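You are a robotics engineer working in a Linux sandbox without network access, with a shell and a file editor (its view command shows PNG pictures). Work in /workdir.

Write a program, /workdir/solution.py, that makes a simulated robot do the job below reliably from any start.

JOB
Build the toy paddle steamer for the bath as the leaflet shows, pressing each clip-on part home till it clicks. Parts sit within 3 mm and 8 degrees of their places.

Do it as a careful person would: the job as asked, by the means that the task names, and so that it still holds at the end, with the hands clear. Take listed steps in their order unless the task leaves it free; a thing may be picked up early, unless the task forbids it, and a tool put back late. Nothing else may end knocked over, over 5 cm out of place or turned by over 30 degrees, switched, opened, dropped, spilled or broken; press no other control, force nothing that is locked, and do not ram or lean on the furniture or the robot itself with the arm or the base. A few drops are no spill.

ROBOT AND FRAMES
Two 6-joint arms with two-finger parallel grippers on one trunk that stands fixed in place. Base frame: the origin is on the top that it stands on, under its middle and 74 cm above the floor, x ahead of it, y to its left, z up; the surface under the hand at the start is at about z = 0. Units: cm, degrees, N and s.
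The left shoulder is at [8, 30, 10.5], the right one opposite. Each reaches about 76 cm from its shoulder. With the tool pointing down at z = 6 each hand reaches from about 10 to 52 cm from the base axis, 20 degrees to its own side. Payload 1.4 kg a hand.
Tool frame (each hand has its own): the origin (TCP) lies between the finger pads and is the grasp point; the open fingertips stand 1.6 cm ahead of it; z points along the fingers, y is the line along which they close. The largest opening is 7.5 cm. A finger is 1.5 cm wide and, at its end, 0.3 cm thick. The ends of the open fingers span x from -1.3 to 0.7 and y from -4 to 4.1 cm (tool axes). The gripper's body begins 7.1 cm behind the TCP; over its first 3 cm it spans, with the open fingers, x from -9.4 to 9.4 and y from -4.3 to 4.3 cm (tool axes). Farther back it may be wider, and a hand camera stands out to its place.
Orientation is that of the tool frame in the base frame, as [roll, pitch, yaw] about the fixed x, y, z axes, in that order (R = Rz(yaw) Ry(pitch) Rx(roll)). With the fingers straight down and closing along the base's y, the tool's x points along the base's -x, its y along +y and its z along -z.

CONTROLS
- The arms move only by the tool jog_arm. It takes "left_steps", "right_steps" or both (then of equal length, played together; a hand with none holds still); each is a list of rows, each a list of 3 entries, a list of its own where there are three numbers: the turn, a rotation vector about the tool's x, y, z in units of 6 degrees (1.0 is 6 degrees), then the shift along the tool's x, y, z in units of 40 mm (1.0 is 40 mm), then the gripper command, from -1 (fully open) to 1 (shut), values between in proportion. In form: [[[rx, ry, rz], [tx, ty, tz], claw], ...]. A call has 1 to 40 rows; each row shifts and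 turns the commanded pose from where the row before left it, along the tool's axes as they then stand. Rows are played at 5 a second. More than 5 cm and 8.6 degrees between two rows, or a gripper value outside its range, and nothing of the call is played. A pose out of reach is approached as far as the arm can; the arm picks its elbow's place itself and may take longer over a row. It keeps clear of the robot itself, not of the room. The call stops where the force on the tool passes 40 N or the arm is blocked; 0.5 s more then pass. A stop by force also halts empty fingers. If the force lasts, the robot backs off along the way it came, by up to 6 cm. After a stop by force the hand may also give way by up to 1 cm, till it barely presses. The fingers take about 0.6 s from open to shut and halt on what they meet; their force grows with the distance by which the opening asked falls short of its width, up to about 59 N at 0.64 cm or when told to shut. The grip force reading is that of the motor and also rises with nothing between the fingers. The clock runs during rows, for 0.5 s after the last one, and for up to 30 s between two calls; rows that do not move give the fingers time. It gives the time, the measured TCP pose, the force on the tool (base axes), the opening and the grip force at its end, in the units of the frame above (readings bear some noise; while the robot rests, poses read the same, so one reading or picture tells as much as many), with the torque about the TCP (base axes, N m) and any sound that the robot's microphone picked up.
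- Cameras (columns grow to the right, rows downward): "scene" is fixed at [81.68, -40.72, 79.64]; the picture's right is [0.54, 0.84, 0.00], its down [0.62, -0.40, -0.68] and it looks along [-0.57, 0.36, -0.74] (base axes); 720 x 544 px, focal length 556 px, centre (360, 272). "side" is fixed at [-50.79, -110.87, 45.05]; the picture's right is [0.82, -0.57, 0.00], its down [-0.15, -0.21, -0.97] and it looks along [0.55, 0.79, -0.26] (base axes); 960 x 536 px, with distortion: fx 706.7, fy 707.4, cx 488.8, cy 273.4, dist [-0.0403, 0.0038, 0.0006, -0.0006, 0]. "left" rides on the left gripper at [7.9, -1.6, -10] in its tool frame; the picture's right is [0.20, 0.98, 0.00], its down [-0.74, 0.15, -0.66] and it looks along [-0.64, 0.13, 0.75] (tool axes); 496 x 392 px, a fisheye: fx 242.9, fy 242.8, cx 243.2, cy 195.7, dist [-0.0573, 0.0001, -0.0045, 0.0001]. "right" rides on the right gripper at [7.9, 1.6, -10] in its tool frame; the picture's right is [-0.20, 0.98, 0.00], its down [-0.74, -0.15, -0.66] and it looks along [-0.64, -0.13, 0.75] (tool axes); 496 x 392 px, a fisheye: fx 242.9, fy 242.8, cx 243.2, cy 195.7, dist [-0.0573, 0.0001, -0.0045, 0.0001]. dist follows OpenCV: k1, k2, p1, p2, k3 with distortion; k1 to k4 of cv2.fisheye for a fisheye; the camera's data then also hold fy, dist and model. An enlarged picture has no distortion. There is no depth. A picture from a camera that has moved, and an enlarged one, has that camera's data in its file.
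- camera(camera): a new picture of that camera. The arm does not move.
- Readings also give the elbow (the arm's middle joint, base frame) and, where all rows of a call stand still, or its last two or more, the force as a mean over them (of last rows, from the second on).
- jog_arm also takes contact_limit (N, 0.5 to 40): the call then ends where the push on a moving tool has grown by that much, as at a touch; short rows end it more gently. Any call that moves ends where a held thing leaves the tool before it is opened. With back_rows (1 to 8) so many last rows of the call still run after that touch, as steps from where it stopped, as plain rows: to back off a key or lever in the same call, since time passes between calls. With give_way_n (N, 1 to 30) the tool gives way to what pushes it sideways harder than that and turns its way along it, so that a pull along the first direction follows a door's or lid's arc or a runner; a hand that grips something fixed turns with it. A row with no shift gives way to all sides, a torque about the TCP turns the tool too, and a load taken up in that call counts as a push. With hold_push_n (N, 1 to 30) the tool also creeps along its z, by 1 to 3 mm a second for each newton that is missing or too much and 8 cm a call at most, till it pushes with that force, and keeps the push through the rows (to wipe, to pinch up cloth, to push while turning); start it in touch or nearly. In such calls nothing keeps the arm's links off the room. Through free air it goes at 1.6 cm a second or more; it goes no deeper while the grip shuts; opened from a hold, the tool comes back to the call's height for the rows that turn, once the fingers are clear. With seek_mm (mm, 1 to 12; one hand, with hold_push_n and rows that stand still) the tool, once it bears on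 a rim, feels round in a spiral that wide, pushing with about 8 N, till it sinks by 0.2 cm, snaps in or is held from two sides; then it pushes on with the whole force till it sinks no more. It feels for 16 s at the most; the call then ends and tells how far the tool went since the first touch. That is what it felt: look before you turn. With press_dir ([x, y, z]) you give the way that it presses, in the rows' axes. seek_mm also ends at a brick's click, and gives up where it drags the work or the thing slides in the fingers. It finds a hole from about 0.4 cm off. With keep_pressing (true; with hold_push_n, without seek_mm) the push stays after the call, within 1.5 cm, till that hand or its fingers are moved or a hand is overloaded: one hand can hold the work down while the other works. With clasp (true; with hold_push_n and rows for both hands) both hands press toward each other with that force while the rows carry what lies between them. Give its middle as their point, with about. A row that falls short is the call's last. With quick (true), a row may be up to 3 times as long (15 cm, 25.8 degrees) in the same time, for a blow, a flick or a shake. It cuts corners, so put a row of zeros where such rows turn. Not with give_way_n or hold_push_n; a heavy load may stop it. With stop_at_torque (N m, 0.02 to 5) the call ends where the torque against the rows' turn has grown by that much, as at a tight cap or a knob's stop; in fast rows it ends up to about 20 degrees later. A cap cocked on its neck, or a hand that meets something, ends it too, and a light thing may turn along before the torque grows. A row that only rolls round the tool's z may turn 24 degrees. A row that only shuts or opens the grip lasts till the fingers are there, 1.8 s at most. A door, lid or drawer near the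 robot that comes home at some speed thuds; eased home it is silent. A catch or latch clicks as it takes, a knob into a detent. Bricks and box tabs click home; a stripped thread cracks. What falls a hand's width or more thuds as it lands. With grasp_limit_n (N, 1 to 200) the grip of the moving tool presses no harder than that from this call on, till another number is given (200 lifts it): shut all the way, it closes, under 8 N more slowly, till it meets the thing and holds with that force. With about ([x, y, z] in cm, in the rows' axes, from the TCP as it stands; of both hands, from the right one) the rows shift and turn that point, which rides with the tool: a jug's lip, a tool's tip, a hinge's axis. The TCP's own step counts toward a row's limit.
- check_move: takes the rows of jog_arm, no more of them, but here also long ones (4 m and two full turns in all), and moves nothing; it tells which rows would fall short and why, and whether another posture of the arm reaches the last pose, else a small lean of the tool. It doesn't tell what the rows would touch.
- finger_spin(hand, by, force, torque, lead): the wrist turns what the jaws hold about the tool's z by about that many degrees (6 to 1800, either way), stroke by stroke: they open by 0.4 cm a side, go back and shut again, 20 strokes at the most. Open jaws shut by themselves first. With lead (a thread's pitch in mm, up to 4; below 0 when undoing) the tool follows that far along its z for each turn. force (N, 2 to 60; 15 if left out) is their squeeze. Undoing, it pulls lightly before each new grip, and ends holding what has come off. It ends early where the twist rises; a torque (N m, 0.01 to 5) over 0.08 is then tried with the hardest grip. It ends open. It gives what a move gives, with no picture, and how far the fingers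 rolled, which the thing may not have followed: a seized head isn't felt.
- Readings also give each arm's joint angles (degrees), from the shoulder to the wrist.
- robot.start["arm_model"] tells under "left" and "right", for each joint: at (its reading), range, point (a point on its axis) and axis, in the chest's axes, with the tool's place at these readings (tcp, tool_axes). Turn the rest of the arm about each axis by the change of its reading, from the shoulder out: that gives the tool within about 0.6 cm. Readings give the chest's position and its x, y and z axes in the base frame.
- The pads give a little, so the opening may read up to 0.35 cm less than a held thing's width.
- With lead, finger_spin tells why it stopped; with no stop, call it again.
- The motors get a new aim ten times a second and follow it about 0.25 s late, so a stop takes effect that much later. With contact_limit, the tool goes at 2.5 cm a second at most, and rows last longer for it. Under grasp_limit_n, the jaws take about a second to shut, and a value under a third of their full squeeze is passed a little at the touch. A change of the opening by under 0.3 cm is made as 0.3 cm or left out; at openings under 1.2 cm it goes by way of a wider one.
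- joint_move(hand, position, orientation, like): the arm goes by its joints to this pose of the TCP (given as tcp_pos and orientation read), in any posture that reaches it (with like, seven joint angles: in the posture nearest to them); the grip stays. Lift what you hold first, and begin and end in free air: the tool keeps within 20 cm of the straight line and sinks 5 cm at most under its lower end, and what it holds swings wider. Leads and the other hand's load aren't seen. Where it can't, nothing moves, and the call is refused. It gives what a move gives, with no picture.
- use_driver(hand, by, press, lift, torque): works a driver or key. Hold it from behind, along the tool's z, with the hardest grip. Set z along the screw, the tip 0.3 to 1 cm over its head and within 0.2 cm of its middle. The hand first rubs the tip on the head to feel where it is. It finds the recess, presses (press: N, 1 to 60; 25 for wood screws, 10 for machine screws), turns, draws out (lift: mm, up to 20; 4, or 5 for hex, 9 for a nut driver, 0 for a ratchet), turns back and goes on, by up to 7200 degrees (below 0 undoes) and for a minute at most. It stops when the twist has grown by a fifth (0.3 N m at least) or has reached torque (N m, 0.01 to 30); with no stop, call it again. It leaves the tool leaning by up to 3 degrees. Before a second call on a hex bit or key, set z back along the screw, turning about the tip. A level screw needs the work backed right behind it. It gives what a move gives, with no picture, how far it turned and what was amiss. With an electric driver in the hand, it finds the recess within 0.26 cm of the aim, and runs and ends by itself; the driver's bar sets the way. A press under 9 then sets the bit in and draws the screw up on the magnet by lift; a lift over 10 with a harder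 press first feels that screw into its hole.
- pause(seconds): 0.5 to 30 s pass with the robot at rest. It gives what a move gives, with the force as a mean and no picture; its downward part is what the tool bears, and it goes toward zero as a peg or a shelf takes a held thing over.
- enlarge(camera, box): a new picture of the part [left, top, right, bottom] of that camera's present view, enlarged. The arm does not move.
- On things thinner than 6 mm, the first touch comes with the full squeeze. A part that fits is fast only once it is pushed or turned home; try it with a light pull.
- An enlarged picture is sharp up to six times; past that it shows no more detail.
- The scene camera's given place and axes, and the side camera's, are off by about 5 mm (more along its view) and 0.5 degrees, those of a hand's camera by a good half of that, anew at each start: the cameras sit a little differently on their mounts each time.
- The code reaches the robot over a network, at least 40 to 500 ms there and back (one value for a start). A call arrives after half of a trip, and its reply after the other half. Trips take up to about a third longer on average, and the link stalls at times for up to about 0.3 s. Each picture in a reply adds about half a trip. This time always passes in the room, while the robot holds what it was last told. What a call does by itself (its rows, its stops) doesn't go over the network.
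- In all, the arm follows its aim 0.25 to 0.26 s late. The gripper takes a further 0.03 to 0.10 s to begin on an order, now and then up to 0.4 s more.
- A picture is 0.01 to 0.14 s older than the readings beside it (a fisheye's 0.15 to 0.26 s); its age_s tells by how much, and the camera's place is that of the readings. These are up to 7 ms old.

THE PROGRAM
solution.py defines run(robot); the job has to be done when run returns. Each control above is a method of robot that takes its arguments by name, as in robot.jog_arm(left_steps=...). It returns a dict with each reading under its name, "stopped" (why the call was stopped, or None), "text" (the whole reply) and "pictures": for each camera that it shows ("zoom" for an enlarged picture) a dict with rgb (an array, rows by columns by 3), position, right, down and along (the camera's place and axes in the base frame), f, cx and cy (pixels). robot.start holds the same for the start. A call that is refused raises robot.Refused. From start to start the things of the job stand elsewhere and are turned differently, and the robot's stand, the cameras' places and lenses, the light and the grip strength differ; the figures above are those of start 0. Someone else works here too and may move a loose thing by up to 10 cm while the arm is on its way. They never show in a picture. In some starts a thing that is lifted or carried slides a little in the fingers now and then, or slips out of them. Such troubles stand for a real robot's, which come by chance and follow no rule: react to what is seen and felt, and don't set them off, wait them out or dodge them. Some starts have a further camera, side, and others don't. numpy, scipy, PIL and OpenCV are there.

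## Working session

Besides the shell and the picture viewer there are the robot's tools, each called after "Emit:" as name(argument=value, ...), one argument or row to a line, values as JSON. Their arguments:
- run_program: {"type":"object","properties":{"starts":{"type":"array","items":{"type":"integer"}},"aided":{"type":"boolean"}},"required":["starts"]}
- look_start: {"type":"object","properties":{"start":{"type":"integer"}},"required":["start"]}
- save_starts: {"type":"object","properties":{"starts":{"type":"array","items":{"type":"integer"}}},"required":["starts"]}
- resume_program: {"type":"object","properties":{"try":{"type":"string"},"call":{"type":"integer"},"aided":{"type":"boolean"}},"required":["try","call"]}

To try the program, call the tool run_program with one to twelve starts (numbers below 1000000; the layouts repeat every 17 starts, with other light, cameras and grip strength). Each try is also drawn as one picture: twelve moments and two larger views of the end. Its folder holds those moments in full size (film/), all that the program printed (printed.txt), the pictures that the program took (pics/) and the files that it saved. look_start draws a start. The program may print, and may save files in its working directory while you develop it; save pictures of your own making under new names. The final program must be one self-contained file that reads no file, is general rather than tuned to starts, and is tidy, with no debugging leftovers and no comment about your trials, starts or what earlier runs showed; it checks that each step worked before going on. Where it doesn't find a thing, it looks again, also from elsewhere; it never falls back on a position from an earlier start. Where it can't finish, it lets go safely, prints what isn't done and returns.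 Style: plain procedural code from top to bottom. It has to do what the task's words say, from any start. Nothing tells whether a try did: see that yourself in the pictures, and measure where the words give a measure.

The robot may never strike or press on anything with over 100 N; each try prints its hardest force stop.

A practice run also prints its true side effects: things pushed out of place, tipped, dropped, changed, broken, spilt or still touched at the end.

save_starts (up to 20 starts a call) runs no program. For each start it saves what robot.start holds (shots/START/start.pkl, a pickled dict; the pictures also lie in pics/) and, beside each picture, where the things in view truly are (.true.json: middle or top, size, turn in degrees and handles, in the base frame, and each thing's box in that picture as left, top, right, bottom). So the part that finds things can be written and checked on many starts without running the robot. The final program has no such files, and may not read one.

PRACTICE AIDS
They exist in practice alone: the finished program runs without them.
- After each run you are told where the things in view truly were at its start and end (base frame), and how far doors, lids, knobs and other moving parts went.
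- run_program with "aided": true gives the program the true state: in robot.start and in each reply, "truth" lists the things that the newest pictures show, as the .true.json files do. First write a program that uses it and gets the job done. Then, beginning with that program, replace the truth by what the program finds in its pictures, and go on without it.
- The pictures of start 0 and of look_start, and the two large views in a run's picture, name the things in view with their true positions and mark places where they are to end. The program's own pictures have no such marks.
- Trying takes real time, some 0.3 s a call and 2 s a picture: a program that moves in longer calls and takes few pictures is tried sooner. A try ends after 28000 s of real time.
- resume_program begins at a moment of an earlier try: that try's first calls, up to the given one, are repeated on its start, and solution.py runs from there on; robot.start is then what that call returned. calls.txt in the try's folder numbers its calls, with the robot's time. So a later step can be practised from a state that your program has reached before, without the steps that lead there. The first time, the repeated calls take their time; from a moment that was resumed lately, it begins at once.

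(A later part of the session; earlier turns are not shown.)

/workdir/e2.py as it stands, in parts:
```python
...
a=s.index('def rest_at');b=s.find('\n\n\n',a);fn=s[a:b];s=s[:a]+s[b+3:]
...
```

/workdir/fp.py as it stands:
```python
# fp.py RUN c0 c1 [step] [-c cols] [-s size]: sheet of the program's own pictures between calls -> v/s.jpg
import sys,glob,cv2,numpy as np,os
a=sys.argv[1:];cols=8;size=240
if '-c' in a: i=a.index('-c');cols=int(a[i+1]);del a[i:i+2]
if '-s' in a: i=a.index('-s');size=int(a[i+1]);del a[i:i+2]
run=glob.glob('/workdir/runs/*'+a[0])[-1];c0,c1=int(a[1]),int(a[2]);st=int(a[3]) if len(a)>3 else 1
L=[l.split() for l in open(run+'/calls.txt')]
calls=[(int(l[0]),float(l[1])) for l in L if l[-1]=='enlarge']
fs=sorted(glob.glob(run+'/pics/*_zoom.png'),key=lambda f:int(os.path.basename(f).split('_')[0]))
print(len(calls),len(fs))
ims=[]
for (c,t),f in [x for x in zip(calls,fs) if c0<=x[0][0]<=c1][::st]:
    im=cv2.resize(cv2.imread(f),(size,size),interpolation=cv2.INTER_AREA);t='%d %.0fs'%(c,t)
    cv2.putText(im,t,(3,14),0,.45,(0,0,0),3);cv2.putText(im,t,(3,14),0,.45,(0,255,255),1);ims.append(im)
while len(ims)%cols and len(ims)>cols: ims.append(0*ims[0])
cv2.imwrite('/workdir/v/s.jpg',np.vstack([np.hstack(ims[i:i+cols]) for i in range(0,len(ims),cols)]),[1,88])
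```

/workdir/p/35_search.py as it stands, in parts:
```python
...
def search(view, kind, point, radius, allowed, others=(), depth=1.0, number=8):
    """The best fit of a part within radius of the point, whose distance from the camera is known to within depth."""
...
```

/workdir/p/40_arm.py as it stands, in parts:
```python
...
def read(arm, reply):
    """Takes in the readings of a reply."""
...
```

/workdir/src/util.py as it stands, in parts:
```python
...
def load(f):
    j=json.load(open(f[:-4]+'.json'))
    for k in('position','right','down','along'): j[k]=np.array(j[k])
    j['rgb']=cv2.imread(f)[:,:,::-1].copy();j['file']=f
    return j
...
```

View /workdir/v/s.jpg

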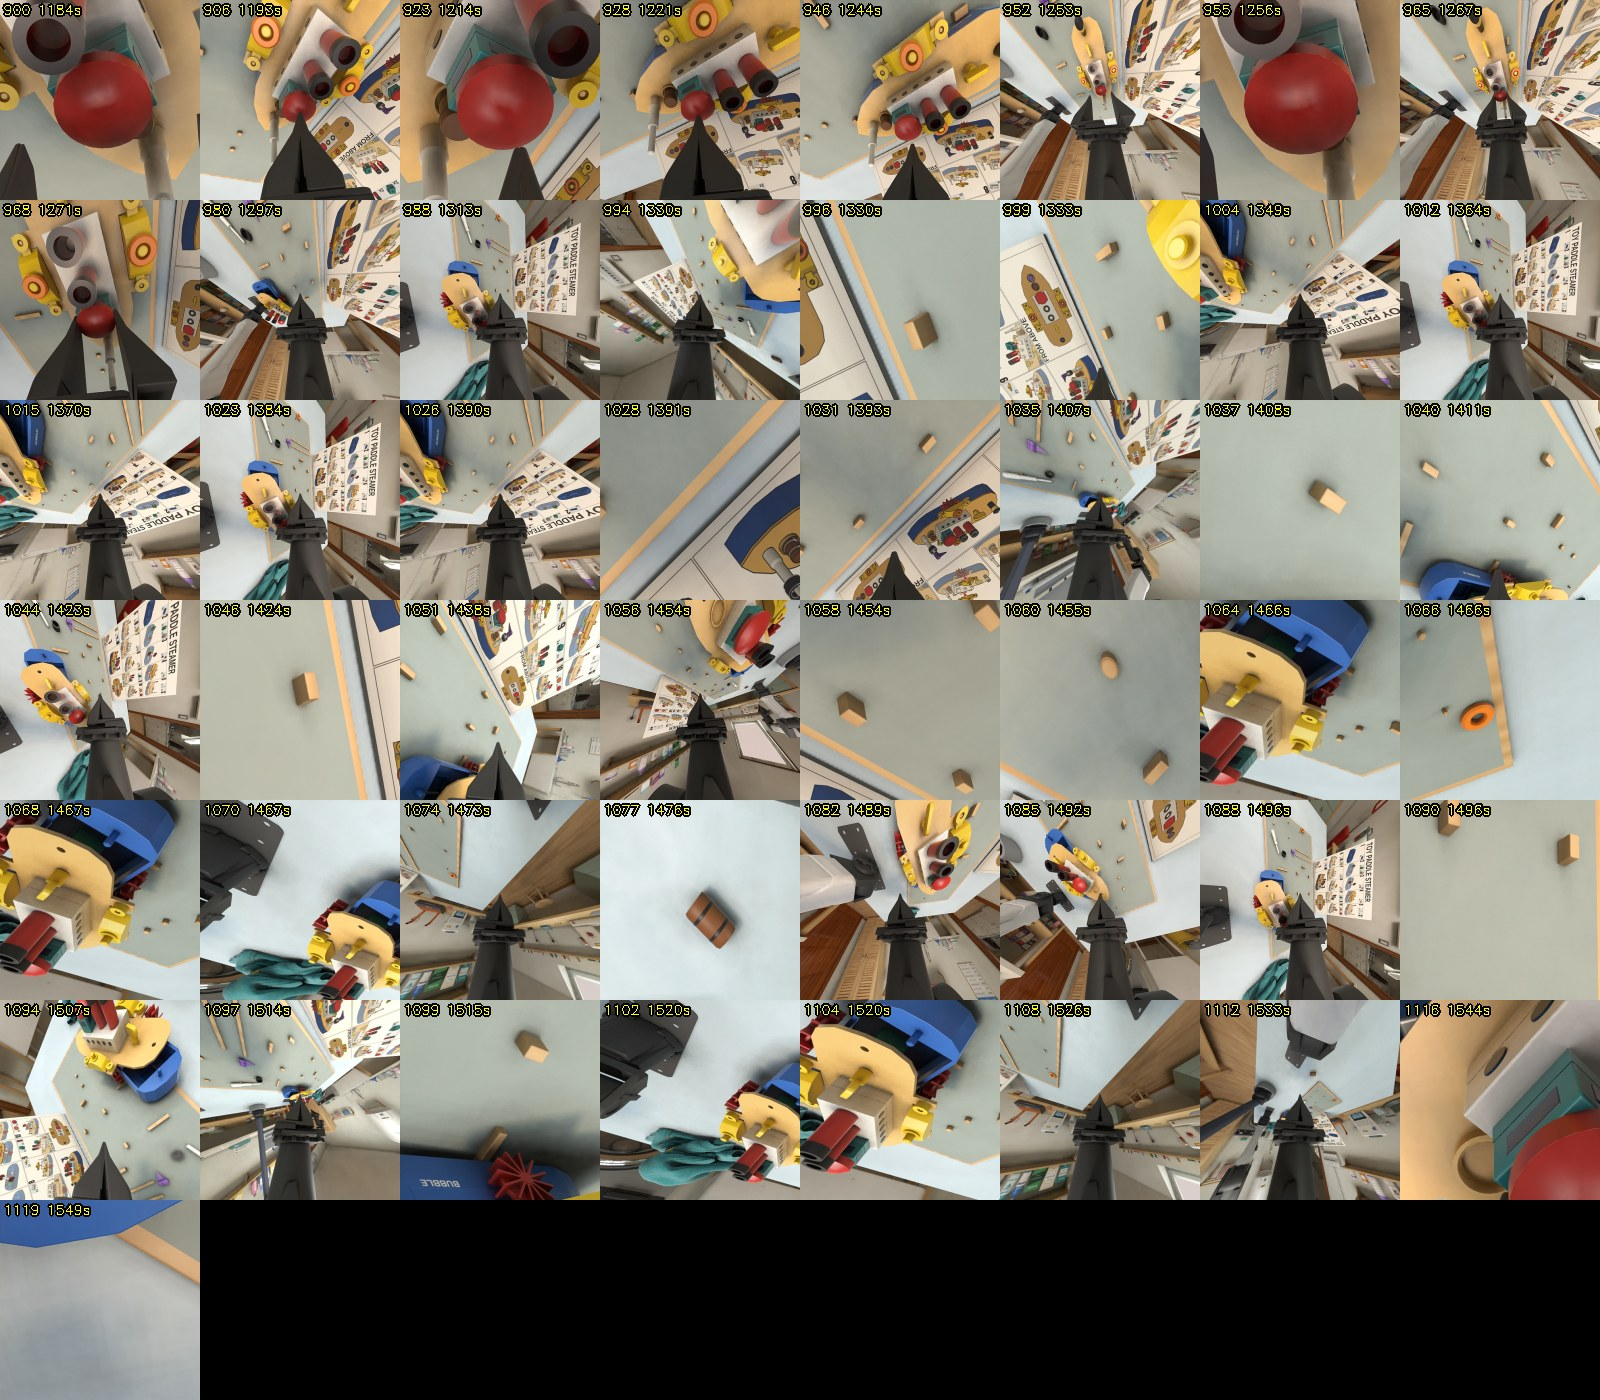

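```bash
cd /workdir && sed -n '878,982p' runs/044_start1328/calls.txt | awk '{printf "%s:%s:%s ", $1,$2,substr($4,1,3)}'; echo; python fp.py 044_start1328 880 984 1 -c 7 -s 230; cat p/70_seat.py
```

```text
878:1160.2:jog 879:1160.6:enl 880:1161.8:jog 881:1162.8:jog 882:1163.8:jog 883:1164.2:enl 884:1164.4:enl 885:1166.0:jog 886:1167.0:jog 887:1168.0:jog 888:1169.0:jog 889:1170.0:jog 890:1171.7:jog 891:1174.2:jog 892:1176.0:jog 893:1177.8:jog 894:1179.7:jog 895:1180.0:enl 896:1180.3:enl 897:1181.9:jog 898:1182.9:jog 899:1183.3:enl 900:1183.5:enl 901:1186.4:jog 902:1187.8:jog 903:1190.0:jog 904:1190.4:enl 905:1192.7:jog 906:1193.1:enl 907:1194.3:jog 908:1195.3:jog 909:1196.4:jog 910:1197.8:jog 911:1198.8:jog 912:1199.8:jog 913:1200.8:jog 914:1201.8:jog 915:1202.8:jog 916:1204.3:jog 917:1206.9:jog 918:1208.5:jog 919:1210.3:jog 920:1212.3:jog 921:1213.3:jog 922:1213.7:enl 923:1213.9:enl 924:1215.9:jog 925:1218.1:jog 926:1218.5:enl 927:1220.9:jog 928:1221.3:enl 929:1223.6:jog 930:1224.0:enl 931:1225.2:jog 932:1226.2:jog 933:1227.1:jog 934:1228.5:jog 935:1229.5:jog 936:1230.5:jog 937:1231.5:jog 938:1232.5:jog 939:1233.7:jog 940:1235.3:jog 941:1237.9:jog 942:1239.5:jog 943:1241.3:jog 944:1243.1:jog 945:1244.1:jog 946:1244.5:enl 947:1244.7:enl 948:1245.3:che 949:1249.2:jog 950:1250.6:jog 951:1252.8:jog 952:1253.2:enl 953:1253.5:enl 954:1255.9:jog 955:1256.3:enl 956:1257.8:jog 957:1258.8:jog 958:1259.8:jog 959:1261.0:jog 960:1262.2:jog 961:1263.2:jog 962:1263.5:enl 963:1264.8:jog 964:1267.0:jog 965:1267.4:enl 966:1267.8:enl 967:1270.2:jog 968:1270.6:enl 969:1273.9:jog 970:1277.5:jog 971:1277.9:enl 972:1281.4:jog 973:1282.6:jog 974:1284.2:jog 975:1285.2:jog 976:1286.0:joi 977:1290.2:jog 978:1294.3:jog 979:1296.6:jog 980:1297.0:enl 981:1298.9:jog 982:1302.7:jog 
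944 944
# ---------------------------------------------------------------- putting a part on the boat

# The parts that clip on: the height of their tops, and the opening of the fingertips that press on them.
CLIPS = dict(mast=(9.19, 0), lantern=(3.9, 0), knob=(2.8, 0), cabin=(2.98, 0), guard=(2.98, 0), wheelhouse=(2.99, 0),
             funnel=(4.6, 1.45), roof=(1.5, 0), flag=(2.0, 0))
TIP = np.array([-0.05, 0, FINGER[0, 0]])

# The most that the wrist is asked to bear, in N cm, and how far the arm bends unread, in cm for each N.
WRIST_TORQUE, FLEX = 300, 0.021


def base_of(world, step):
    """The seated part that takes the step's part."""
    seat = seat_of(world, step)[:3, 3]
    return min((part for part in world["parts"] if part["seated"] and part["kind"] == step["onto"]),
               key=lambda part: norm(part["T"][:3, 3] - seat))


def seek(arm, mm):
    """Lets the tool feel round for the hole on whose rim it bears."""
    down = (inv(chain(arm["q"])[6]) @ chain(posture(arm, shift(0, 0, -0.3) @ tool(arm)))[6])[:3, 3]
    before = tool(arm)  #DEV
    jog(arm, [], rest=3, hold_push_n=9, seek_mm=mm, press_dir=unit(down).tolist())
    note("   SEEK", mm, (tool(arm) - before)[:3, 3], arm["force"], "tool z", tool(arm)[:3, 2])  #DEV
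    arm.update(aim=arm["q"] + arm["lag"], adrift=True)


def next_aim(misses, sight):
    """The offset from a seat that is likeliest to go in, after these offsets didn't. Depth is seen least well."""
    grid = np.stack(np.meshgrid(*[np.linspace(-0.5, 0.5, 41)] * 2), -1).reshape(-1, 2)
    odds = np.exp(-0.5 * (norm(grid) / 0.13) ** 2 + 0.5 * (grid @ sight[:2] / 0.14) ** 2)
    for miss in misses:
        odds *= 1 - 0.7 * np.exp(-0.5 * (norm(grid - miss) / 0.1) ** 2)
    return grid[odds.argmax()]


def line_up(world, arm, step, end, aim):
    """Hovers the held part over the pose end, offset by aim. Gives the pose under it, or nothing if that fails."""
    kind, entry, seen = step["kind"], step["entry"], shift(*aim) @ end
    point, reach = end[:3, 3] + entry * UP, 0 if kind in ROUND else 0.5 * SHAPES[kind]["radius"]
    for k in range(7):
        if not come_down(arm, holding(arm, seen, entry + HOVER + 0.3 * (k == 0))) or dropped(arm):
            return None
        move = look_at_boat(world, arm, base_of(world, step), point, max(8, SHAPES[kind]["radius"] + 4))
        if move is None:
            return None
        seen = shift(*aim) @ move @ end
        off = held_off(arm, seen)
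        note("   align", np.degrees(off[:3]), off[3:] - (entry + HOVER) * UP, arm["force"], arm["lag"])  #DEV
        if norm(off[3:5]) + reach * abs(off[2]) < 0.07 + 0.015 * k and off[5] > entry - 0.1:
            break
    return seen if norm(off[3:5]) < 0.5 else None


def press(world, arm, goal, point, forces, snaps):
    """Pushes on a point of the boat ever harder and then to and fro, till there is a snap. Tells whether there was one.

    The push aims inside the edge of the hull's bottom, so that it doesn't heel the boat over.
    """
    def height():
        return tool(arm)[2, 3] + FLEX * max(arm["force"][2], 0) - goal[2, 3]

    x, y, _ = apply(inv(world["boat"]), point)
    way, first = unit(apply(world["boat"], [x, np.clip(y, -3.8, 3.8), 0]) - point), height()
    pushes, low = [force * way for force in forces], first
    pushes += [pushes[-1] + 2 * rz(a)[0] for a in (0, 180, 90, 270) if forces[-1] > 12]
    for push in pushes:
        if world["snap"] > snaps or low < first - 0.8 or not bear(arm, shift(0, 0, low) @ goal, point, push):
            break
        low = min(low, height() + 0.1)
        note("      press", norm(push), (tool(arm) - goal)[:3, 3], arm["force"], "low %.2f" % (low - first))  #DEV
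    bear(arm, shift(0, 0, min(low, height()) - 0.05) @ goal, cm=0.5)
    return world["snap"] > snaps


def press_held(world, arm, end, snaps):
    """Presses the held part down on its seat, as hard as it needs and the wrist allows. Tells whether it snapped."""
    kind, point = arm["held"]["kind"], end[:3, 3]
    most = min(22 if kind in CLIPS else 10, WRIST_TORQUE / norm(jacobian(arm, point)[2, 3:]))
    return press(world, arm, holding(arm, end), point, np.linspace(most, 8, int(most / 4))[::-1], snaps)


def fit_on(world, move, end):
    """Feeds the held part onto its pin or into its socket, presses it down and lets go. Tells whether it went on.

    A part that is to be taken again is let go just above its seat, lest it clip on. After a miss, the height of the
    touch tells how far the camera misjudges the part; so does an end of the deck that has found its pin.
    """
    arm, part, step = move["arm"], move["part"], move["step"]
    entry, base, radius = step["entry"], base_of(world, step), max(8, SHAPES[part["kind"]]["radius"] + 4)
    lowest, within = -0.8 if move["last"] else 0.4, min(0.8 * entry, 0.4 + 0.3 * entry, 0.8)

    def off_seat():
        look_in_hand(world, arm)
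        bend = look_at_boat(world, arm, base, end[:3, 3], radius, True)
        return np.full(6, 9.0) if bend is None else held_off(arm, bend @ end)

    def sunk(off, height):
        return (-0.7 < off[5] - bias[2] < height and norm(off[3:5] - bias[:2]) < 1 and norm(off[:2]) < np.radians(12)
                and (part["kind"] in ROUND or abs(off[2]) < np.radians(4.5)))

    if not hover(world, arm, holding(arm, end), entry + HOVER + 1.0):
        return False
    look_at_boat(world, arm, base, end[:3, 3], 20)
    bias, misses, snaps = np.zeros(3), [], world["snap"]
    for k in range(6):
        if not still_held(world, arm):
            return False
        end, fits = suited(world, move, end)
        sight = unit(end[:3, 3] + entry * UP - camera(arm)[:3, 3])
        aim = bias + np.r_[next_aim([miss - bias[:2] for miss in misses], sight), 0]
        seen = line_up(world, arm, step, end, aim) if fits else None
        if seen is None:
            return False
        if entry < 1.5 or not feel_down(arm, holding(arm, seen), entry - 0.9):
            feel_down(arm, holding(arm, seen), lowest, 0.3 + 0.1 * (entry > 1.5))
        if dropped(arm):
            return False
        off = touch = off_seat()
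        note("   touch", np.degrees(off[:3]), off[3:], "entry", entry, "aim", aim, arm["force"])  #DEV
        on_the_rim = world["snap"] == snaps and sunk(off, entry + 0.5) and not sunk(off, within)
        if on_the_rim and move["last"] and (k or entry > 1.5):
            seek(arm, min(3 + k, 8))
            off = off_seat()
            note("   sought", np.degrees(off[:3]), off[3:], arm["force"])  #DEV
            seen[:2, 3] += held_off(arm, seen)[3:5]
        entered = sunk(off, within)
        if move["last"] and (entered or world["snap"] > snaps):
            part["fast"] = press_held(world, arm, seen, snaps)
            if dropped(arm):
                return False
            entered = part["fast"] or sunk(off_seat(), min(0.4, 0.22 + 0.2 * entry))
            note("   pressed", part["fast"], entered)  #DEV
        if entered:
            let_go(world, arm)
            part["T"] = end
            return True
        misses.append(touch[3:5])
        if part["kind"] == "deck" and sunk(off, 1.3):
            lower = min((off[3:] + np.cross(off[:3], x * end[:3, 0]) for x in (-10.9, 9.5)), key=lambda at: at[2])
            bias[:2], misses = 0.3 * bias[:2] + 0.7 * lower[:2], []
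        elif abs(touch[5] - entry) < 0.4 and part["kind"] != "deck":
            bias += 0.6 * ((touch[5] - entry) * sight / min(sight[2], -0.6) - bias)
        note("MISS", part["kind"], k + 1, "bias", bias)  #DEV
        rise_by(arm, np.clip(entry + 1.0 - held_off(arm, end)[5], 1.0, entry + 1.5))
    return False


def seen_on(world, arm, part, seat):
    """Tells whether the hand's camera shows the part on its seat, and gives the pose that fits best, if one does."""
    kind, shape, others = part["kind"], SHAPES[part["kind"]], jaws(arm) + bodies(world, part)
    point, axis = middle_of(kind, seat), seat[:3, 1 if kind == "shaft" else 2]
    sure = locate(world, arm, hand_view(arm, point, max(9, shape["radius"] + 4)), boat_marks(world, part), point)
    view = hand_view(arm, point, shape["radius"] + 1.5)
    keep("on_" + kind, view, others, kind=kind, expected=seat, tool=tool(arm))  #DEV
    free = refit(view, kind, seat, spread(4, 0.3), 0.4, others)
    prior = spread(1 + 14 * np.abs(axis), (0.02, 0.02, 0.1))
    near = max((fit(view, [(shape, HERE)], T, prior, 0.2, others, np.zeros(3), seat, 500)
                for T in [seat] + ([free["T"]] if free else [])), key=lambda r: r["support"])
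    off = difference(nearest_twin(kind, near["T"], seat), seat, np.zeros(3))
    turn = np.degrees(norm(np.cross(off[:3], axis) if kind == "shaft" else off[:3]))
    colour = colour_match(view, shape, near["T"], others)[0]
    note("IS ON?", kind, "%.2f free %.2f colour %.2f" % (near["support"], free["support"] if free else 0, colour), np.degrees(off[:3]), off[3:], sure, part["fast"])  #DEV
    plain = near["support"] > free["support"] - 0.12 if free else near["support"] > 0.4 and colour > 0.5
    return plain and norm(off[3:] / (0.3, 0.3, 0.4)) < (1 if sure else 1.5) and turn < 7, free and free["T"]


def is_on(world, arm, part, seat):
    """Tells whether the part is on its seat, by a second look if need be; if not, its pose is renewed or forgotten."""
    on, first = seen_on(world, arm, part, seat)
    if on or part["fast"]:
        return True
    arm = view_from_above(world, middle_of(part["kind"], seat), SHAPES[part["kind"]]["radius"])
    on, second = seen_on(world, arm, part, seat)
    if not on and (first is not None or second is not None):
        part.update(T=first if second is None else second, seated=False)
    elif not on:
        lose(part, seat)
    return on


def carry(world, move):
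    """Makes one planned move of a part, which is marked as seated if that brought it home."""
    part, arm = move["part"], move["arm"]
    part["moves"] += 1
    if not take(world, move):
        return
    end, fits = suited(world, move, move["end"])
    if fits and not move["step"]:
        set_down(world, move, end)
    elif fits and fit_on(world, move, end):
        part["seated"] = move["last"]
        part["seated"] &= is_on(world, arm, part, part["T"])
    if arm["held"]:
        put_back(world, move)
    if part["T"] is not None and not alike(part["kind"], part["T"], move["start"], 2, 20):
        part["failed"] = 0


def pointing(arm, point):
    """The turns of the tool in which an arm may point down at a place."""
    outward = np.degrees(np.arctan2(*(point - arm["shoulder"][:3, 3])[1::-1]))
    return [rz(outward) @ ry(90 - lean) @ rz(sway) @ rx(roll) @ TOOL[:3, :3]
            for lean in range(-24, 57, 4) for sway in (-10, 0, 10) for roll in range(-105, 106, 15)]


def pressing_poses(world, part, point, opening):
    """A few good poses of either hand for pressing on a point of a part with the fingertips, the best first."""
    field, options = room(world, part), []
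    for arm in world["arms"].values():
        tools = np.array([pose(R, point - R @ TIP) for R in pointing(arm, point)])
        prices = (hand_prices(arm, field, tools, np.full(len(tools), opening), 2)
                  + 2 * seating_prices(arm, tools, point) + (3 + 20 * opening) * tools[:, 2, 1] ** 2)
        options += [(prices[k] + 0.1 * n, arm, tools[k]) for n, k in enumerate(np.argsort(prices)[:12:6])]
    return [option[1:] for option in sorted(options, key=lambda option: option[0]) if option[0] < np.inf]


def press_home(world, part):
    """Presses on a seated part with the fingertips, in one way and another, till it snaps or is off its seat."""
    top, opening = CLIPS[part["kind"]]
    point = apply(part["T"], [1.2 * (part["kind"] == "cabin"), 0, top])
    for arm, goal in pressing_poses(world, part, point, opening)[:2]:
        note("press plan", part["kind"], arm["hand"], "tool z", goal[:3, 2], posture(arm, goal))  #DEV
        if not hover(world, arm, goal, 2.0, opening):
            continue
        seen, snaps, off = look_at_boat(world, arm, part, point, 20), world["snap"], np.inf
        for k in range(5):
            if off > 0.08 + 0.02 * k and seen is not None and come_down(arm, shift(0, 0, 0.7) @ seen @ goal):
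                seen = look_at_boat(world, arm, part, point, 8)
                off = np.inf if seen is None else norm((tool(arm) - seen @ goal)[:2, 3])
                note("   align", off)  #DEV
        if off < 0.3:
            goal = shift(*apply(seen, point) - point) @ goal
            feel_down(arm, goal, -0.7)
            part["fast"] = press(world, arm, goal, apply(goal, TIP), (12, 16, 20, 24, 28, 31), snaps)
        rise_by(arm, 2.5)
        if not is_on(world, arm, part, part["T"]) or part["fast"]:
            return
```

View /workdir/v/s.jpg

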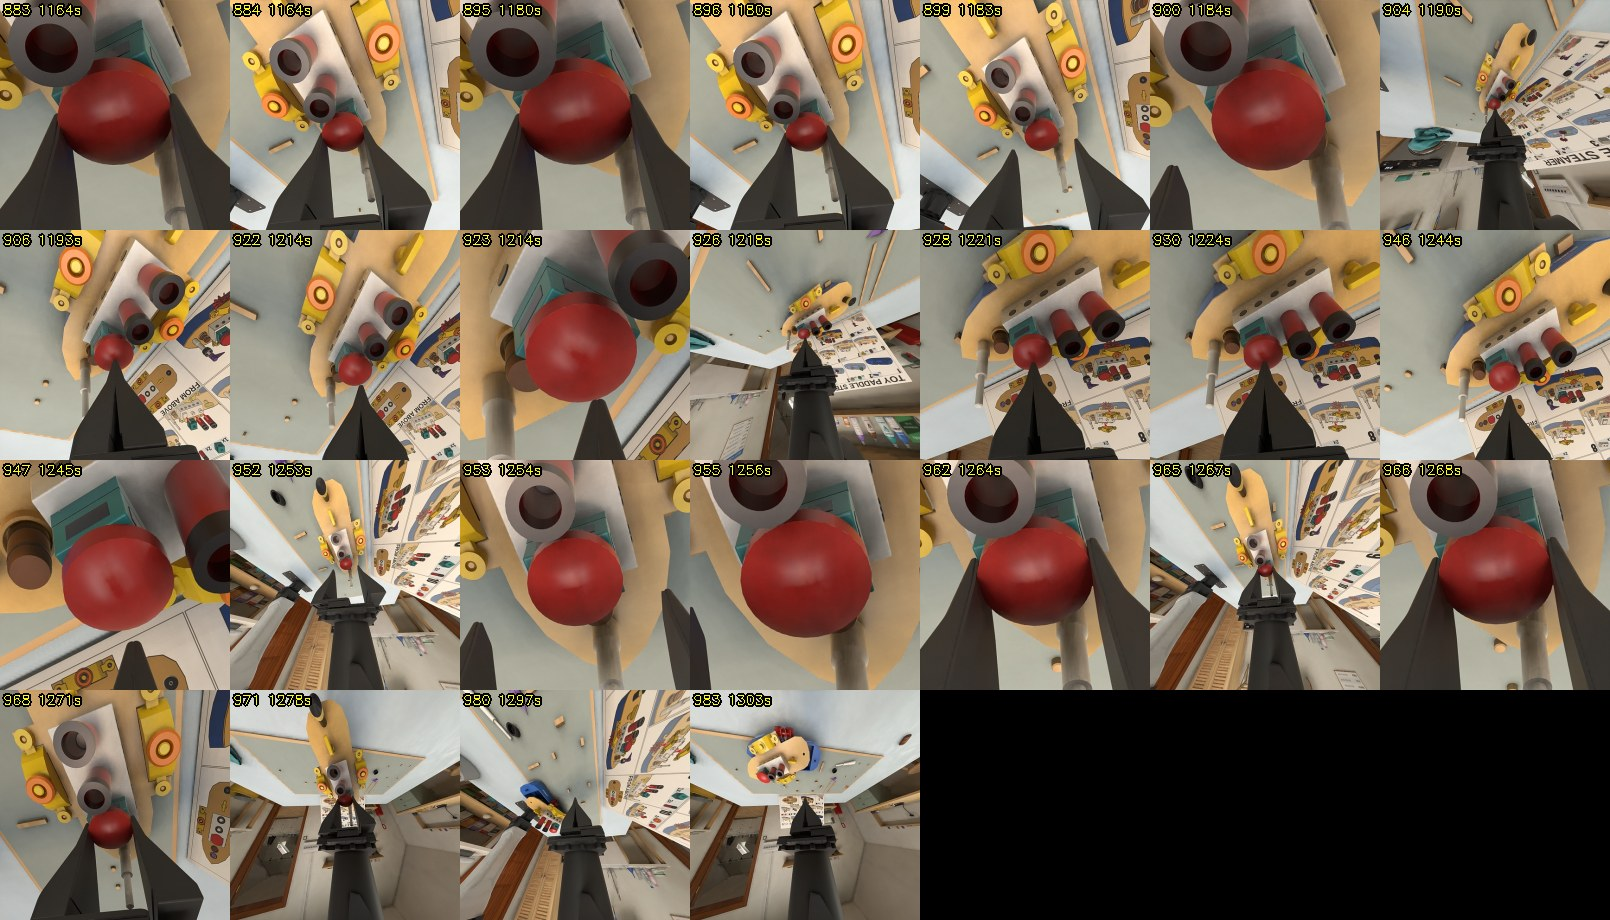

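```bash
cd /workdir && cat p/65_hold.py | sed -n 50,250p
```

```text
def feel_down(arm, goal, lowest, step=0.3):
    """Lowers the tool toward a pose, to this height above it at most. Tells whether it came to bear on something."""
    free, height = [min(arm["force"][2], 3), 1], tool(arm)[2, 3] - goal[2, 3]
    while height > lowest + 0.02:
        height = max(height - step, lowest)
        arrived = bear(arm, shift(0, 0, height) @ goal)
        off = tool(arm)[:3, 3] - goal[:3, 3]
        note("      down %.2f" % height, off, arm["force"])  #DEV
        if not arrived or arm["force"][2] > np.mean(free) + 3 or off[2] > height + 0.45:
            return True
        free.append(arm["force"][2])
    return False


def rise_by(arm, height):
    """Lifts the tool straight up."""
    steps = int(np.ceil(height / 1.5))
    return jog(arm, [raised(arm, arm["aim"], height * (k + 1) / steps) for k in range(steps)], cm=1.5, rest=0)


def clear_height(kind, T, hand):
    """How far the hand has to rise from its pose till the fingertips are above the part."""
    return np.clip(apply(T, SHAPES[kind]["V"])[:, 2].max() - apply(hand, HAND[:8, :3])[:, 2].min(), 0.6, 5) + 0.4


def roomy(field, hand, width, least):
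    """An opening with room round a part of this width: generous, unless the fingers would then touch something."""
    openings = np.minimum(width + np.linspace(2.2, least, 5), WIDEST)
    gaps = hand_clearance(field, np.array([hand] * 5), openings)
    return openings[np.argmax(np.minimum(gaps, 0.5) + 0.25 * (openings - width))]


def distrust(move):
    """Makes the grasps like this move's dearer."""
    part, G = move["part"], grasps(move["part"]["kind"])[0]
    like = np.exp(((G[:, :3, :3] * G[move["number"], :3, :3]).sum((1, 2)) - 3) / 0.1)
    part["failed"] = part["failed"] + np.outer([2 if arm is move["arm"] else 1 for arm in move["arms"]], like)


def reach_for(world, move):
    """Brings the open fingers round a part, guided by the camera. Gives the part's pose, or nothing if that fails."""
    part, arm, width = move["part"], move["arm"], move["width"]
    kind, planned, goal = part["kind"], part["T"], move["start"] @ move["grasp"]
    over = clear_height(kind, planned, goal)
    make_way(world, arm)
    if not allowed(arm, goal) or not hover(world, arm, goal, over + 1.5, min(width + 2.5, WIDEST)):
        return distrust(move)
    look_round(world, arm, middle_of(kind, planned), part)
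    field = room(world, part)
    for k in range(5):
        seen = look_at(world, arm, part, 0.3 if k else 0.8)
        if part["T"] is None or not alike(kind, part["T"], planned, 1.0, 10):
            return None
        goal = nearest_twin(kind, part["T"], move["start"]) @ move["grasp"]
        opening = roomy(field, goal, width, ROOM_TO_TAKE)
        gap = hand_clearance(field, goal[None], np.array([opening]))[0]
        above = tool(arm, raised(arm, posture(arm, goal), over))
        off = norm(difference(tool(arm), above, np.zeros(3))[3:5])
        note("   off", difference(tool(arm), above, np.zeros(3))[3:], "gap %.2f" % gap, "spare %.1f" % (opening - width), seen)  #DEV
        if k and off < 0.1 + 0.08 * (opening - width) + 0.15 * max(k - 2, 0) and gap > -0.2:
            break
        if k == 4 or gap < -0.2 or leeway(arm, posture(arm, goal)) < -0.5 or not come_down(arm, above, opening):
            return distrust(move)
    if over > 1.2:
        heights = np.linspace(over, 0.8, 4)[1:]
        jog(arm, [raised(arm, posture(arm, goal), height) + arm["lag"] for height in heights], cm=0.6, rest=0)
    if feel_down(arm, goal, 0, 0.45) and tool(arm)[2, 3] > goal[2, 3] + 0.55:
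        note("BLOCKED on the way down")  #DEV
        rise_by(arm, over + 1)
        look_at(world, arm, part, 0.8)
        return distrust(move)
    if tool(arm)[2, 3] > goal[2, 3] + 0.1 and arm["force"][2] < 4:
        bear(arm, shift(0, 0, goal[2, 3] - tool(arm)[2, 3]) @ goal)
    note("at grasp", difference(tool(arm), goal, np.zeros(3))[3:], arm["force"])  #DEV
    return goal @ inv(move["grasp"])


def take(world, move):
    """Picks a part up as planned. Tells whether it is in the hand; if not, its pose is renewed or forgotten."""
    part, arm, width, bite = move["part"], move["arm"], move["width"], move["grasp"]
    T = reach_for(world, move)
    if T is None:
        return False
    grip = inv(tool(arm)) @ T
    jog(arm, [], width - 0.25, rest=2)
    jog(arm, [], 0, rest=2)
    note("closed", "gap %.2f width %.2f" % (arm["gap"], width), arm["reply"][arm["hand"] + "_gripper_force"], arm["force"])  #DEV
    point, line = apply(grip, bite[:3, 3]), grip[:3, :3] @ bite[:3, 1]
    grip = nudge(grip, np.r_[rotvec(turn_between(line, [0, np.sign(line[1]), 0])), 0, -point[1], 0], point)
    part.update(T=None, grip=grip, taken=middle_of(part["kind"], grip), width=width)
    part["bite"] = bite  #DEV
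    arm.update(held=part, move=move)
    if abs(arm["gap"] - width) < 0.5:
        rise_by(arm, 2.5)
        if still_held(world, arm):
            note("grip off plan", np.degrees(difference(part["grip"], inv(bite), SHAPES[part["kind"]]["middle"])[:3]), difference(part["grip"], inv(bite), SHAPES[part["kind"]]["middle"])[3:])  #DEV
            return True
    else:
        let_go(world, arm)
        look_at(world, arm, part, 0.8)
    distrust(move)
    return False


def dropped(arm):
    """Tells whether the fingers have closed on nothing; the part that they held is then forgotten."""
    part = arm["held"]
    if part and arm["gap"] < 0.4 * part["width"] - 0.05:
        note("DROPPED", part["kind"])  #DEV
        arm["held"] = None
        lose(part, tool(arm) @ part.pop("grip"))
    return arm["held"] is None


def still_held(world, arm):
    """Tells whether the part is in the hand, and renews its pose there."""
    if arm["held"] and look_in_hand(world, arm):
        arm["held"]["width"] = min(arm["held"]["width"], arm["gap"] + 0.35)
    return not dropped(arm)


def let_go(world, arm):
    """Opens the fingers and lifts them off the part."""
    part, field = arm["held"], room(world)
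    part["T"], arm["held"] = tool(arm) @ part.pop("grip"), None
    jog(arm, [], roomy(field, tool(arm), max(part["width"], arm["gap"]), ROOM_TO_LEAVE), rest=3)
    rise_by(arm, clear_height(part["kind"], part["T"], tool(arm)) + 0.8)


def holding(arm, end, height=0):
    """The tool's pose at which the held part is this high above the pose end."""
    return shift(0, 0, height) @ end @ inv(arm["held"]["grip"])


def held_off(arm, end):
    """The turn and the shift by which the held part lies off the pose end."""
    return difference(tool(arm) @ arm["held"]["grip"], end, np.zeros(3))


def suited(world, move, end):
    """The twin of the pose end that suits the grip as it really is, and whether the hand has room there."""
    arm, step, kind = move["arm"], move["step"], move["part"]["kind"]
    ends = end @ twins(kind)
    if kind in ROUND or kind == "shaft":
        spins = [pose(rot(np.radians(a) * np.eye(3)[1 if kind == "shaft" else 2])) for a in range(-14, 15, 2)]
        ends = (ends[:, None] @ np.array(spins)).reshape(-1, 4, 4)
    tools, field = ends @ inv(arm["held"]["grip"]), room(world)
    turn = np.sqrt(np.maximum(3 - (tools[:, :3, :3] * (end @ move["grasp"])[:3, :3]).sum((1, 2)), 0))
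    gap = np.minimum(hand_clearance(field, tools, np.full(len(ends), move["width"] + ROOM_TO_LEAVE)), 0.3)
    above = shift(0, 0, step["entry"] + HOVER if step else 1) @ tools
    free = np.minimum(leeway(arm, posture(arm, tools)), leeway(arm, posture(arm, above)))
    k = np.argmin(turn - 3 * gap - 0.15 * np.minimum(free, 3) + 9 * ((gap < -0.15) | (free < -0.5)))
    note("   suited turn %.2f gap %.2f free %.1f" % (turn[k], gap[k], free[k]))  #DEV
    return ends[k], gap[k] > -0.15 and free[k] > -0.5


def set_down(world, move, end, anyhow=False):
    """Sets the held part down on the table or board, at the pose end. Tells whether the hand is empty."""
    arm, part = move["arm"], move["part"]
    if not hover(world, arm, holding(arm, end), 2.2):
        return dropped(arm)
    look_round(world, arm, end[:3, 3], part)
    if not still_held(world, arm):
        return True
    end, fits = suited(world, dict(move, step=None), end)
    if anyhow and not fits:
        end = move["start"] @ move["grasp"] @ part["grip"]
    elif not fits:
        return False
    if not come_down(arm, holding(arm, end, 1.0)):
        return dropped(arm)
    if feel_down(arm, holding(arm, end), -1.2, 0.25):
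        bear(arm, shift(0, 0, -0.1) @ tool(arm))
    if not dropped(arm):
        let_go(world, arm)
        if look_at(world, arm, part, 0.5) and alike(part["kind"], part["T"], end, 0.4, 6):
            part["T"] = end
    return True


def put_back(world, move):
    """Sets the held part down on a free spot in a pose that the hand can give it, or else where it was taken."""
    arm, part, field = move["arm"], move["part"], room(world)
    kind = part["kind"]
    distrust(move)
    if dropped(arm):
        return
    ends = np.array([move["start"]] + [pose(rz(a), spot) @ rest @ twin for spot in free_spots(world, field, kind, None)
                                       for rest in rests(kind) for a in range(0, 360, 30) for twin in twins(kind)])
    prices = hand_prices(arm, field, ends @ inv(part["grip"]), np.full(len(ends), move["width"] + ROOM_TO_LEAVE), 2)
    note("PUT BACK", kind, prices.min())  #DEV
    prices[0] += 9
    for k in np.argsort(prices)[:3]:
        if prices[k] < np.inf and set_down(world, dict(move, grasp=inv(part["grip"])), ends[k]):
            return
    if not set_down(world, move, move["start"] @ move["grasp"] @ part["grip"], True):
        let_go(world, arm)
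```

```bash
cd /workdir && python - <<'E'
import glob,cv2,numpy as np,os
ims=[]
for s in (1193,1215,1235,1256,1274,1287,1297,1309,1350,1370,1391):
    run='runs/044_start%d'%s
    fs=sorted(glob.glob(run+'/pics/*_zoom.png'),key=lambda f:int(os.path.basename(f).split('_')[0]))
    for f in (fs[-9],fs[-6],fs[-3]):
        im=cv2.resize(cv2.imread(f),(260,260),interpolation=cv2.INTER_AREA);t='%d %s'%(s,os.path.basename(f).split('_')[0])
        cv2.putText(im,t,(3,14),0,.45,(0,0,0),3);cv2.putText(im,t,(3,14),0,.45,(0,255,255),1);ims.append(im)
while len(ims)%6: ims.append(0*ims[0])
cv2.imwrite('v/s.jpg',np.vstack([np.hstack(ims[i:i+6]) for i in range(0,len(ims),6)]),[1,88])
E
grep -n "snap" p/40_arm.py p/50_look.py p/45_room.py p/55_survey.py; grep -h "ODD" runs/03[458]_*/log.txt | grep -i heard | sed -E 's/.*ODD ([a-z_]+) [0-9]+/\1/' | sort | uniq -c | sort -rn | head -12
```

```text
p/40_arm.py:91:    arm["world"]["snap"] += "snap" in str(reply.get("heard"))
p/55_survey.py:316:    world.update(robot=robot, parts=[], boat=None, leads=[], alarms_left=4, snap=0, surveyed=False)
    350 jog_arm ['heard: snap']
     11 jog_arm ['head pan, tilt: [-1.5, 58.5]', 'heard: snap']
      7 jog_arm ['heard: snap', 'hardest press of base, trunk or arm so far: 34 N']
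      1 jog_arm ['the right tool went since the first touch: [-0.01, -0.04, -0.56]', 'heard: snap', 'stopped in row 3 (right hand): it sank and bears again, or is held from two sides; the commanded pose is now the measured one']
      1 jog_arm ['heard: thud', 'stopped in row 20 (right hand): the held thing left the tool; the commanded pose is now the measured one']
```

View /workdir/v/s.jpg

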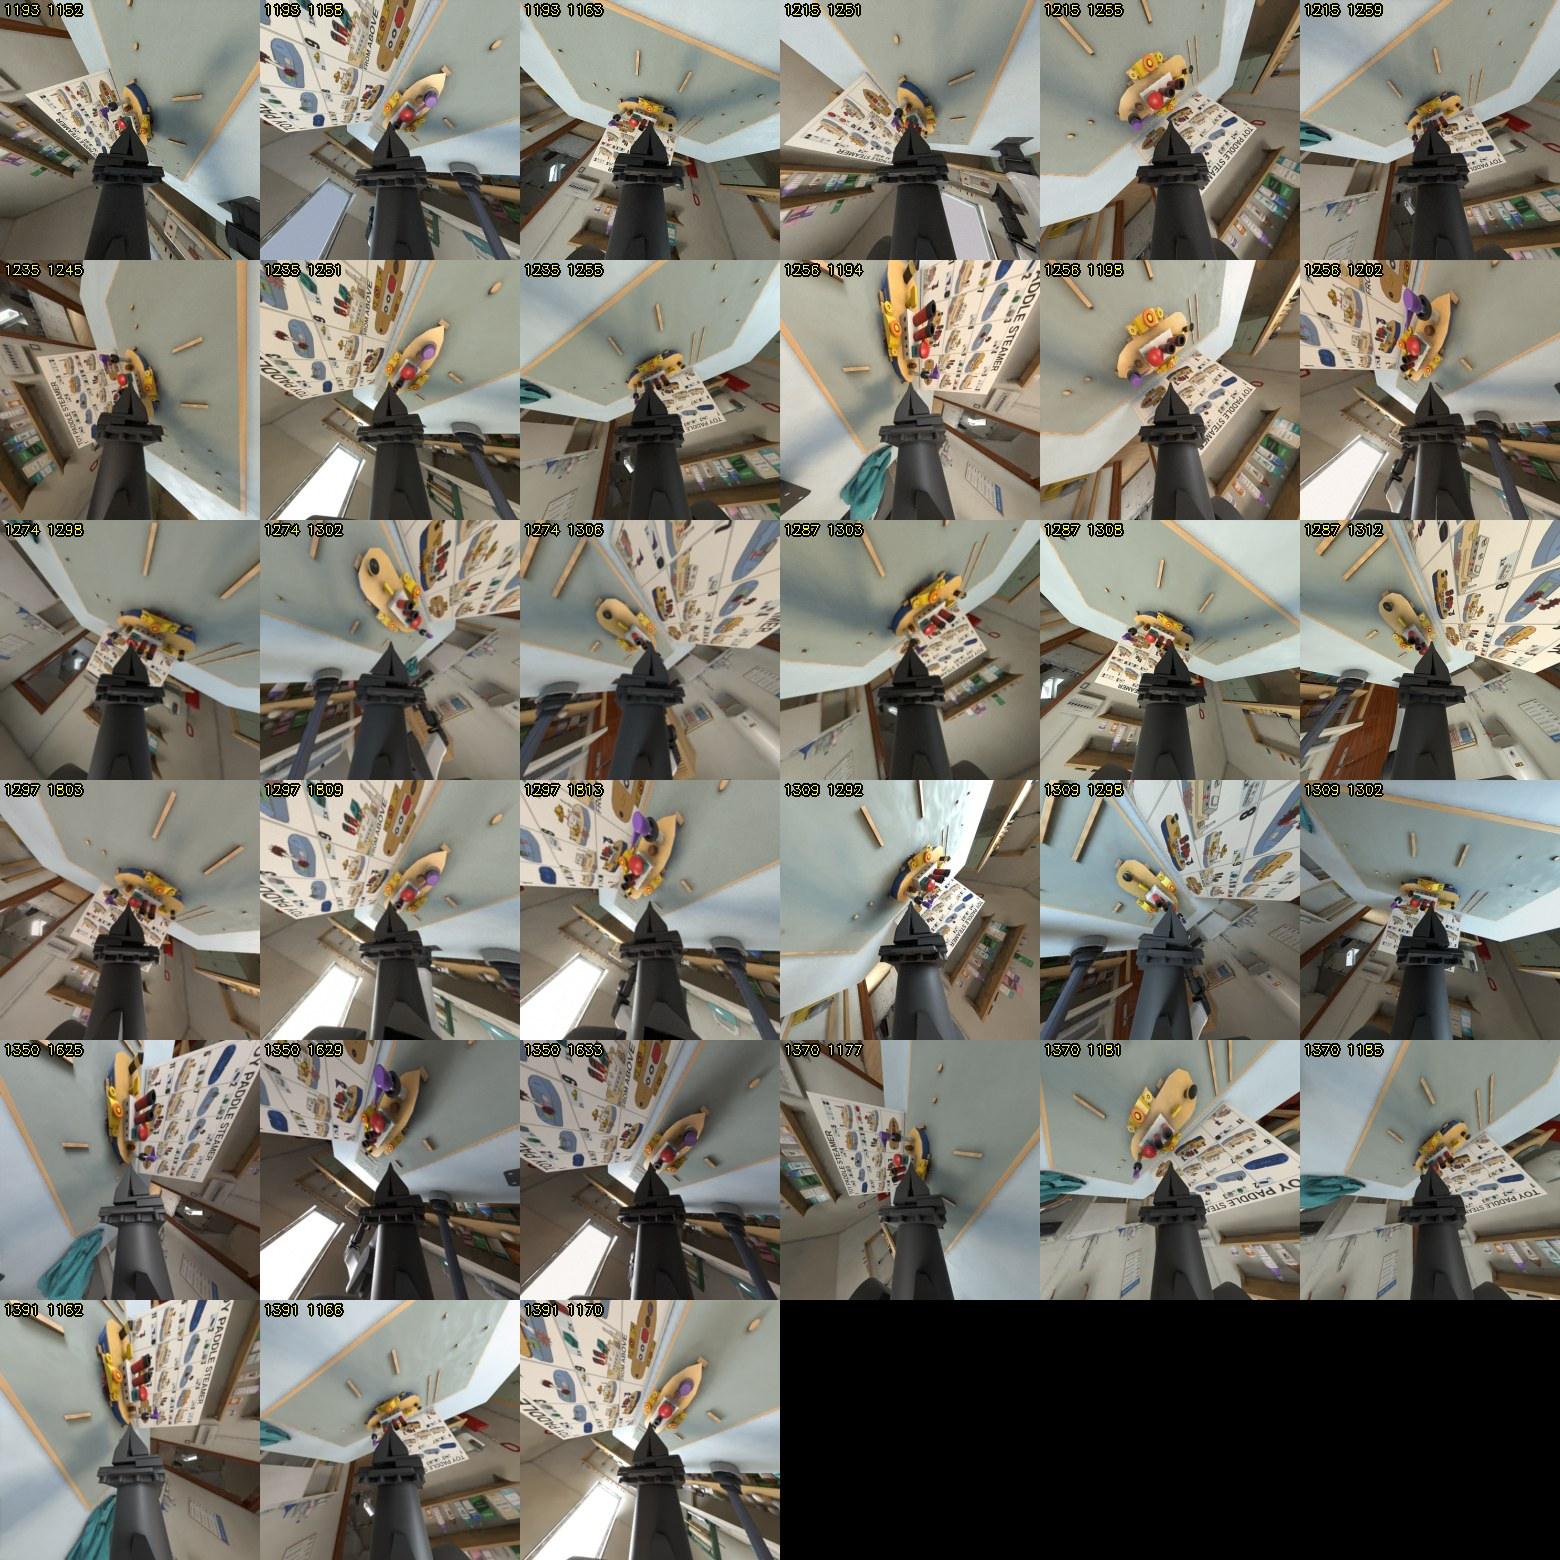

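```bash
cd /workdir && python - <<'E'
import glob,re
for f in sorted(glob.glob('runs/03[458]_*/log.txt')):
    L=open(f).read().split('\n'); step=None; ev=[]
    for l in L:
        m=re.search(r' STEP (\d+) (\w+)',l)
        if m: step=m.group(2); ev=[]
        elif 'press plan' in l: ev.append('PP')
        elif 'heard' in l and 'snap' in l: ev.append('snap')
        elif ' closed gap' in l: ev.append('take')
        elif '   pressed' in l: ev.append('held:'+''.join(x[0] for x in l.split()[-2:]))
        elif 'IS ON?' in l: ev.append('look')
        elif 'MISS' in l: ev.append('miss')
        elif ' RESULT' in l:
            s=' '.join(ev)
            if re.search(r'PP.*take',s) or ('fast False' in l and step in 'mast lantern knob cabin guard wheelhouse funnel roof flag'.split()): print(f.split('/')[1],step,'|',s,'|',l.split('RESULT')[1])
E
```

```text
035_start377 cabin | take held:FT look PP look PP look take miss miss held:FT look PP look PP look |  cabin True fast False 3
035_start377 wheelhouse | take held:FT look PP look PP look take held:FF miss held:FF miss held:FF miss held:FT look PP look look take held:FT look PP look PP look |  wheelhouse True fast False 5
```

```bash
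cd /workdir && python - <<'E'
import glob,cv2,numpy as np,os,json
# long runs of jog calls = fingertip presses that ran to their end without a click
for f in sorted(glob.glob('runs/039_*/calls.txt')+glob.glob('runs/044_*/calls.txt')+glob.glob('runs/035_start377/calls.txt')):
    L=[l.split() for l in open(f)];runs=[];n=0
    for i,l in enumerate(L):
        if l[-1]=='jog_arm': n+=1
        else:
            if n>=14: runs.append((i-n+1,n))
            n=0
    pairs=[(a,b) for a,b in zip(runs,runs[1:]) if b[0]-a[0]<34]
    print(f.split('/')[1],'long',runs,'PAIRS' if pairs else '',pairs or '')
E
cat runs/044_start1193/pics/000_scene.json | head -c 600; python -c "
import cv2;print(cv2.imread('/workdir/runs/044_start1193/film/'+sorted(__import__('os').listdir('/workdir/runs/044_start1193/film'))[-1]).shape)"
```

```text
035_start377 long [(558, 16), (883, 14), (906, 14), (1044, 15), (1120, 15), (1142, 14)] PAIRS [((883, 14), (906, 14)), ((1120, 15), (1142, 14))]
039_start1015 long []  
039_start1033 long []  
039_start1051 long []  
039_start850 long [(441, 14), (1215, 14)]  
039_start868 long []  
039_start886 long []  
039_start905 long []  
039_start923 long [(484, 15), (506, 16)] PAIRS [((484, 15), (506, 16))]
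039_start941 long []  
039_start959 long []  
039_start978 long []  
039_start996 long []  
044_start1193 long []  
044_start1215 long []  
044_start1235 long []  
044_start1256 long []  
044_start1274 long []  
044_start1287 long [(1087, 14)]  
044_start1297 long [(511, 15), (532, 15)] PAIRS [((511, 15), (532, 15))]
044_start1309 long []  
044_start1328 long [(907, 15), (931, 15)] PAIRS [((907, 15), (931, 15))]
044_start1350 long []  
044_start1370 long [(977, 14)]  
044_start1391 long []  
{"position": [6.07, 60.09, 85.74], "right": [-0.9447, -0.3279, 0.0], "down": [-0.261, 0.7517, -0.6056], "along": [0.1986, -0.5722, -0.7957], "f": 630.9, "cx": 360.0, "cy": 272.0, "age_s": 0.013}(400, 640, 3)
```

```bash
cd /workdir && python - <<'E'
import glob,cv2,numpy as np,os,json
hy={1193:(42.5,-2.5),1215:(42.5,-7.6),1235:(42.5,-7.6),1256:(42.4,-2.6),1274:(42.5,-7.6),1287:(42.5,2.4),1297:(48.9,3.9),1309:(37.5,-7.5),1350:(42.4,-2.6),1370:(42.6,-17.5),1391:(42.5,-7.5)}
ims=[]
for s,(x,y) in hy.items():
    run='runs/044_start%d'%s
    c=json.load(open(run+'/pics/000_scene.json'));im=cv2.imread(sorted(glob.glob(run+'/film/*.png'))[-1])
    k=im.shape[1]/720
    d=np.array([x,y,8])-c['position'];z=d@c['along'];u=(c['cx']+c['f']*(d@c['right'])/z)*k;v=(c['cy']+c['f']*(d@c['down'])/z)*k
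    r=c['f']*15/z*k
    M=np.float32([[200/r,0,200-200/r*u],[0,200/r,200-200/r*v]])
    o=cv2.warpAffine(im,M,(400,400),flags=cv2.INTER_CUBIC);cv2.putText(o,str(s),(3,16),0,.6,(0,0,0),3);cv2.putText(o,str(s),(3,16),0,.6,(0,255,255),1);ims.append(o)
ims.append(0*ims[0])
cv2.imwrite('v/e.jpg',np.vstack([np.hstack(ims[i:i+4]) for i in range(0,12,4)]),[1,90])
E
```

```text
(no output)
```

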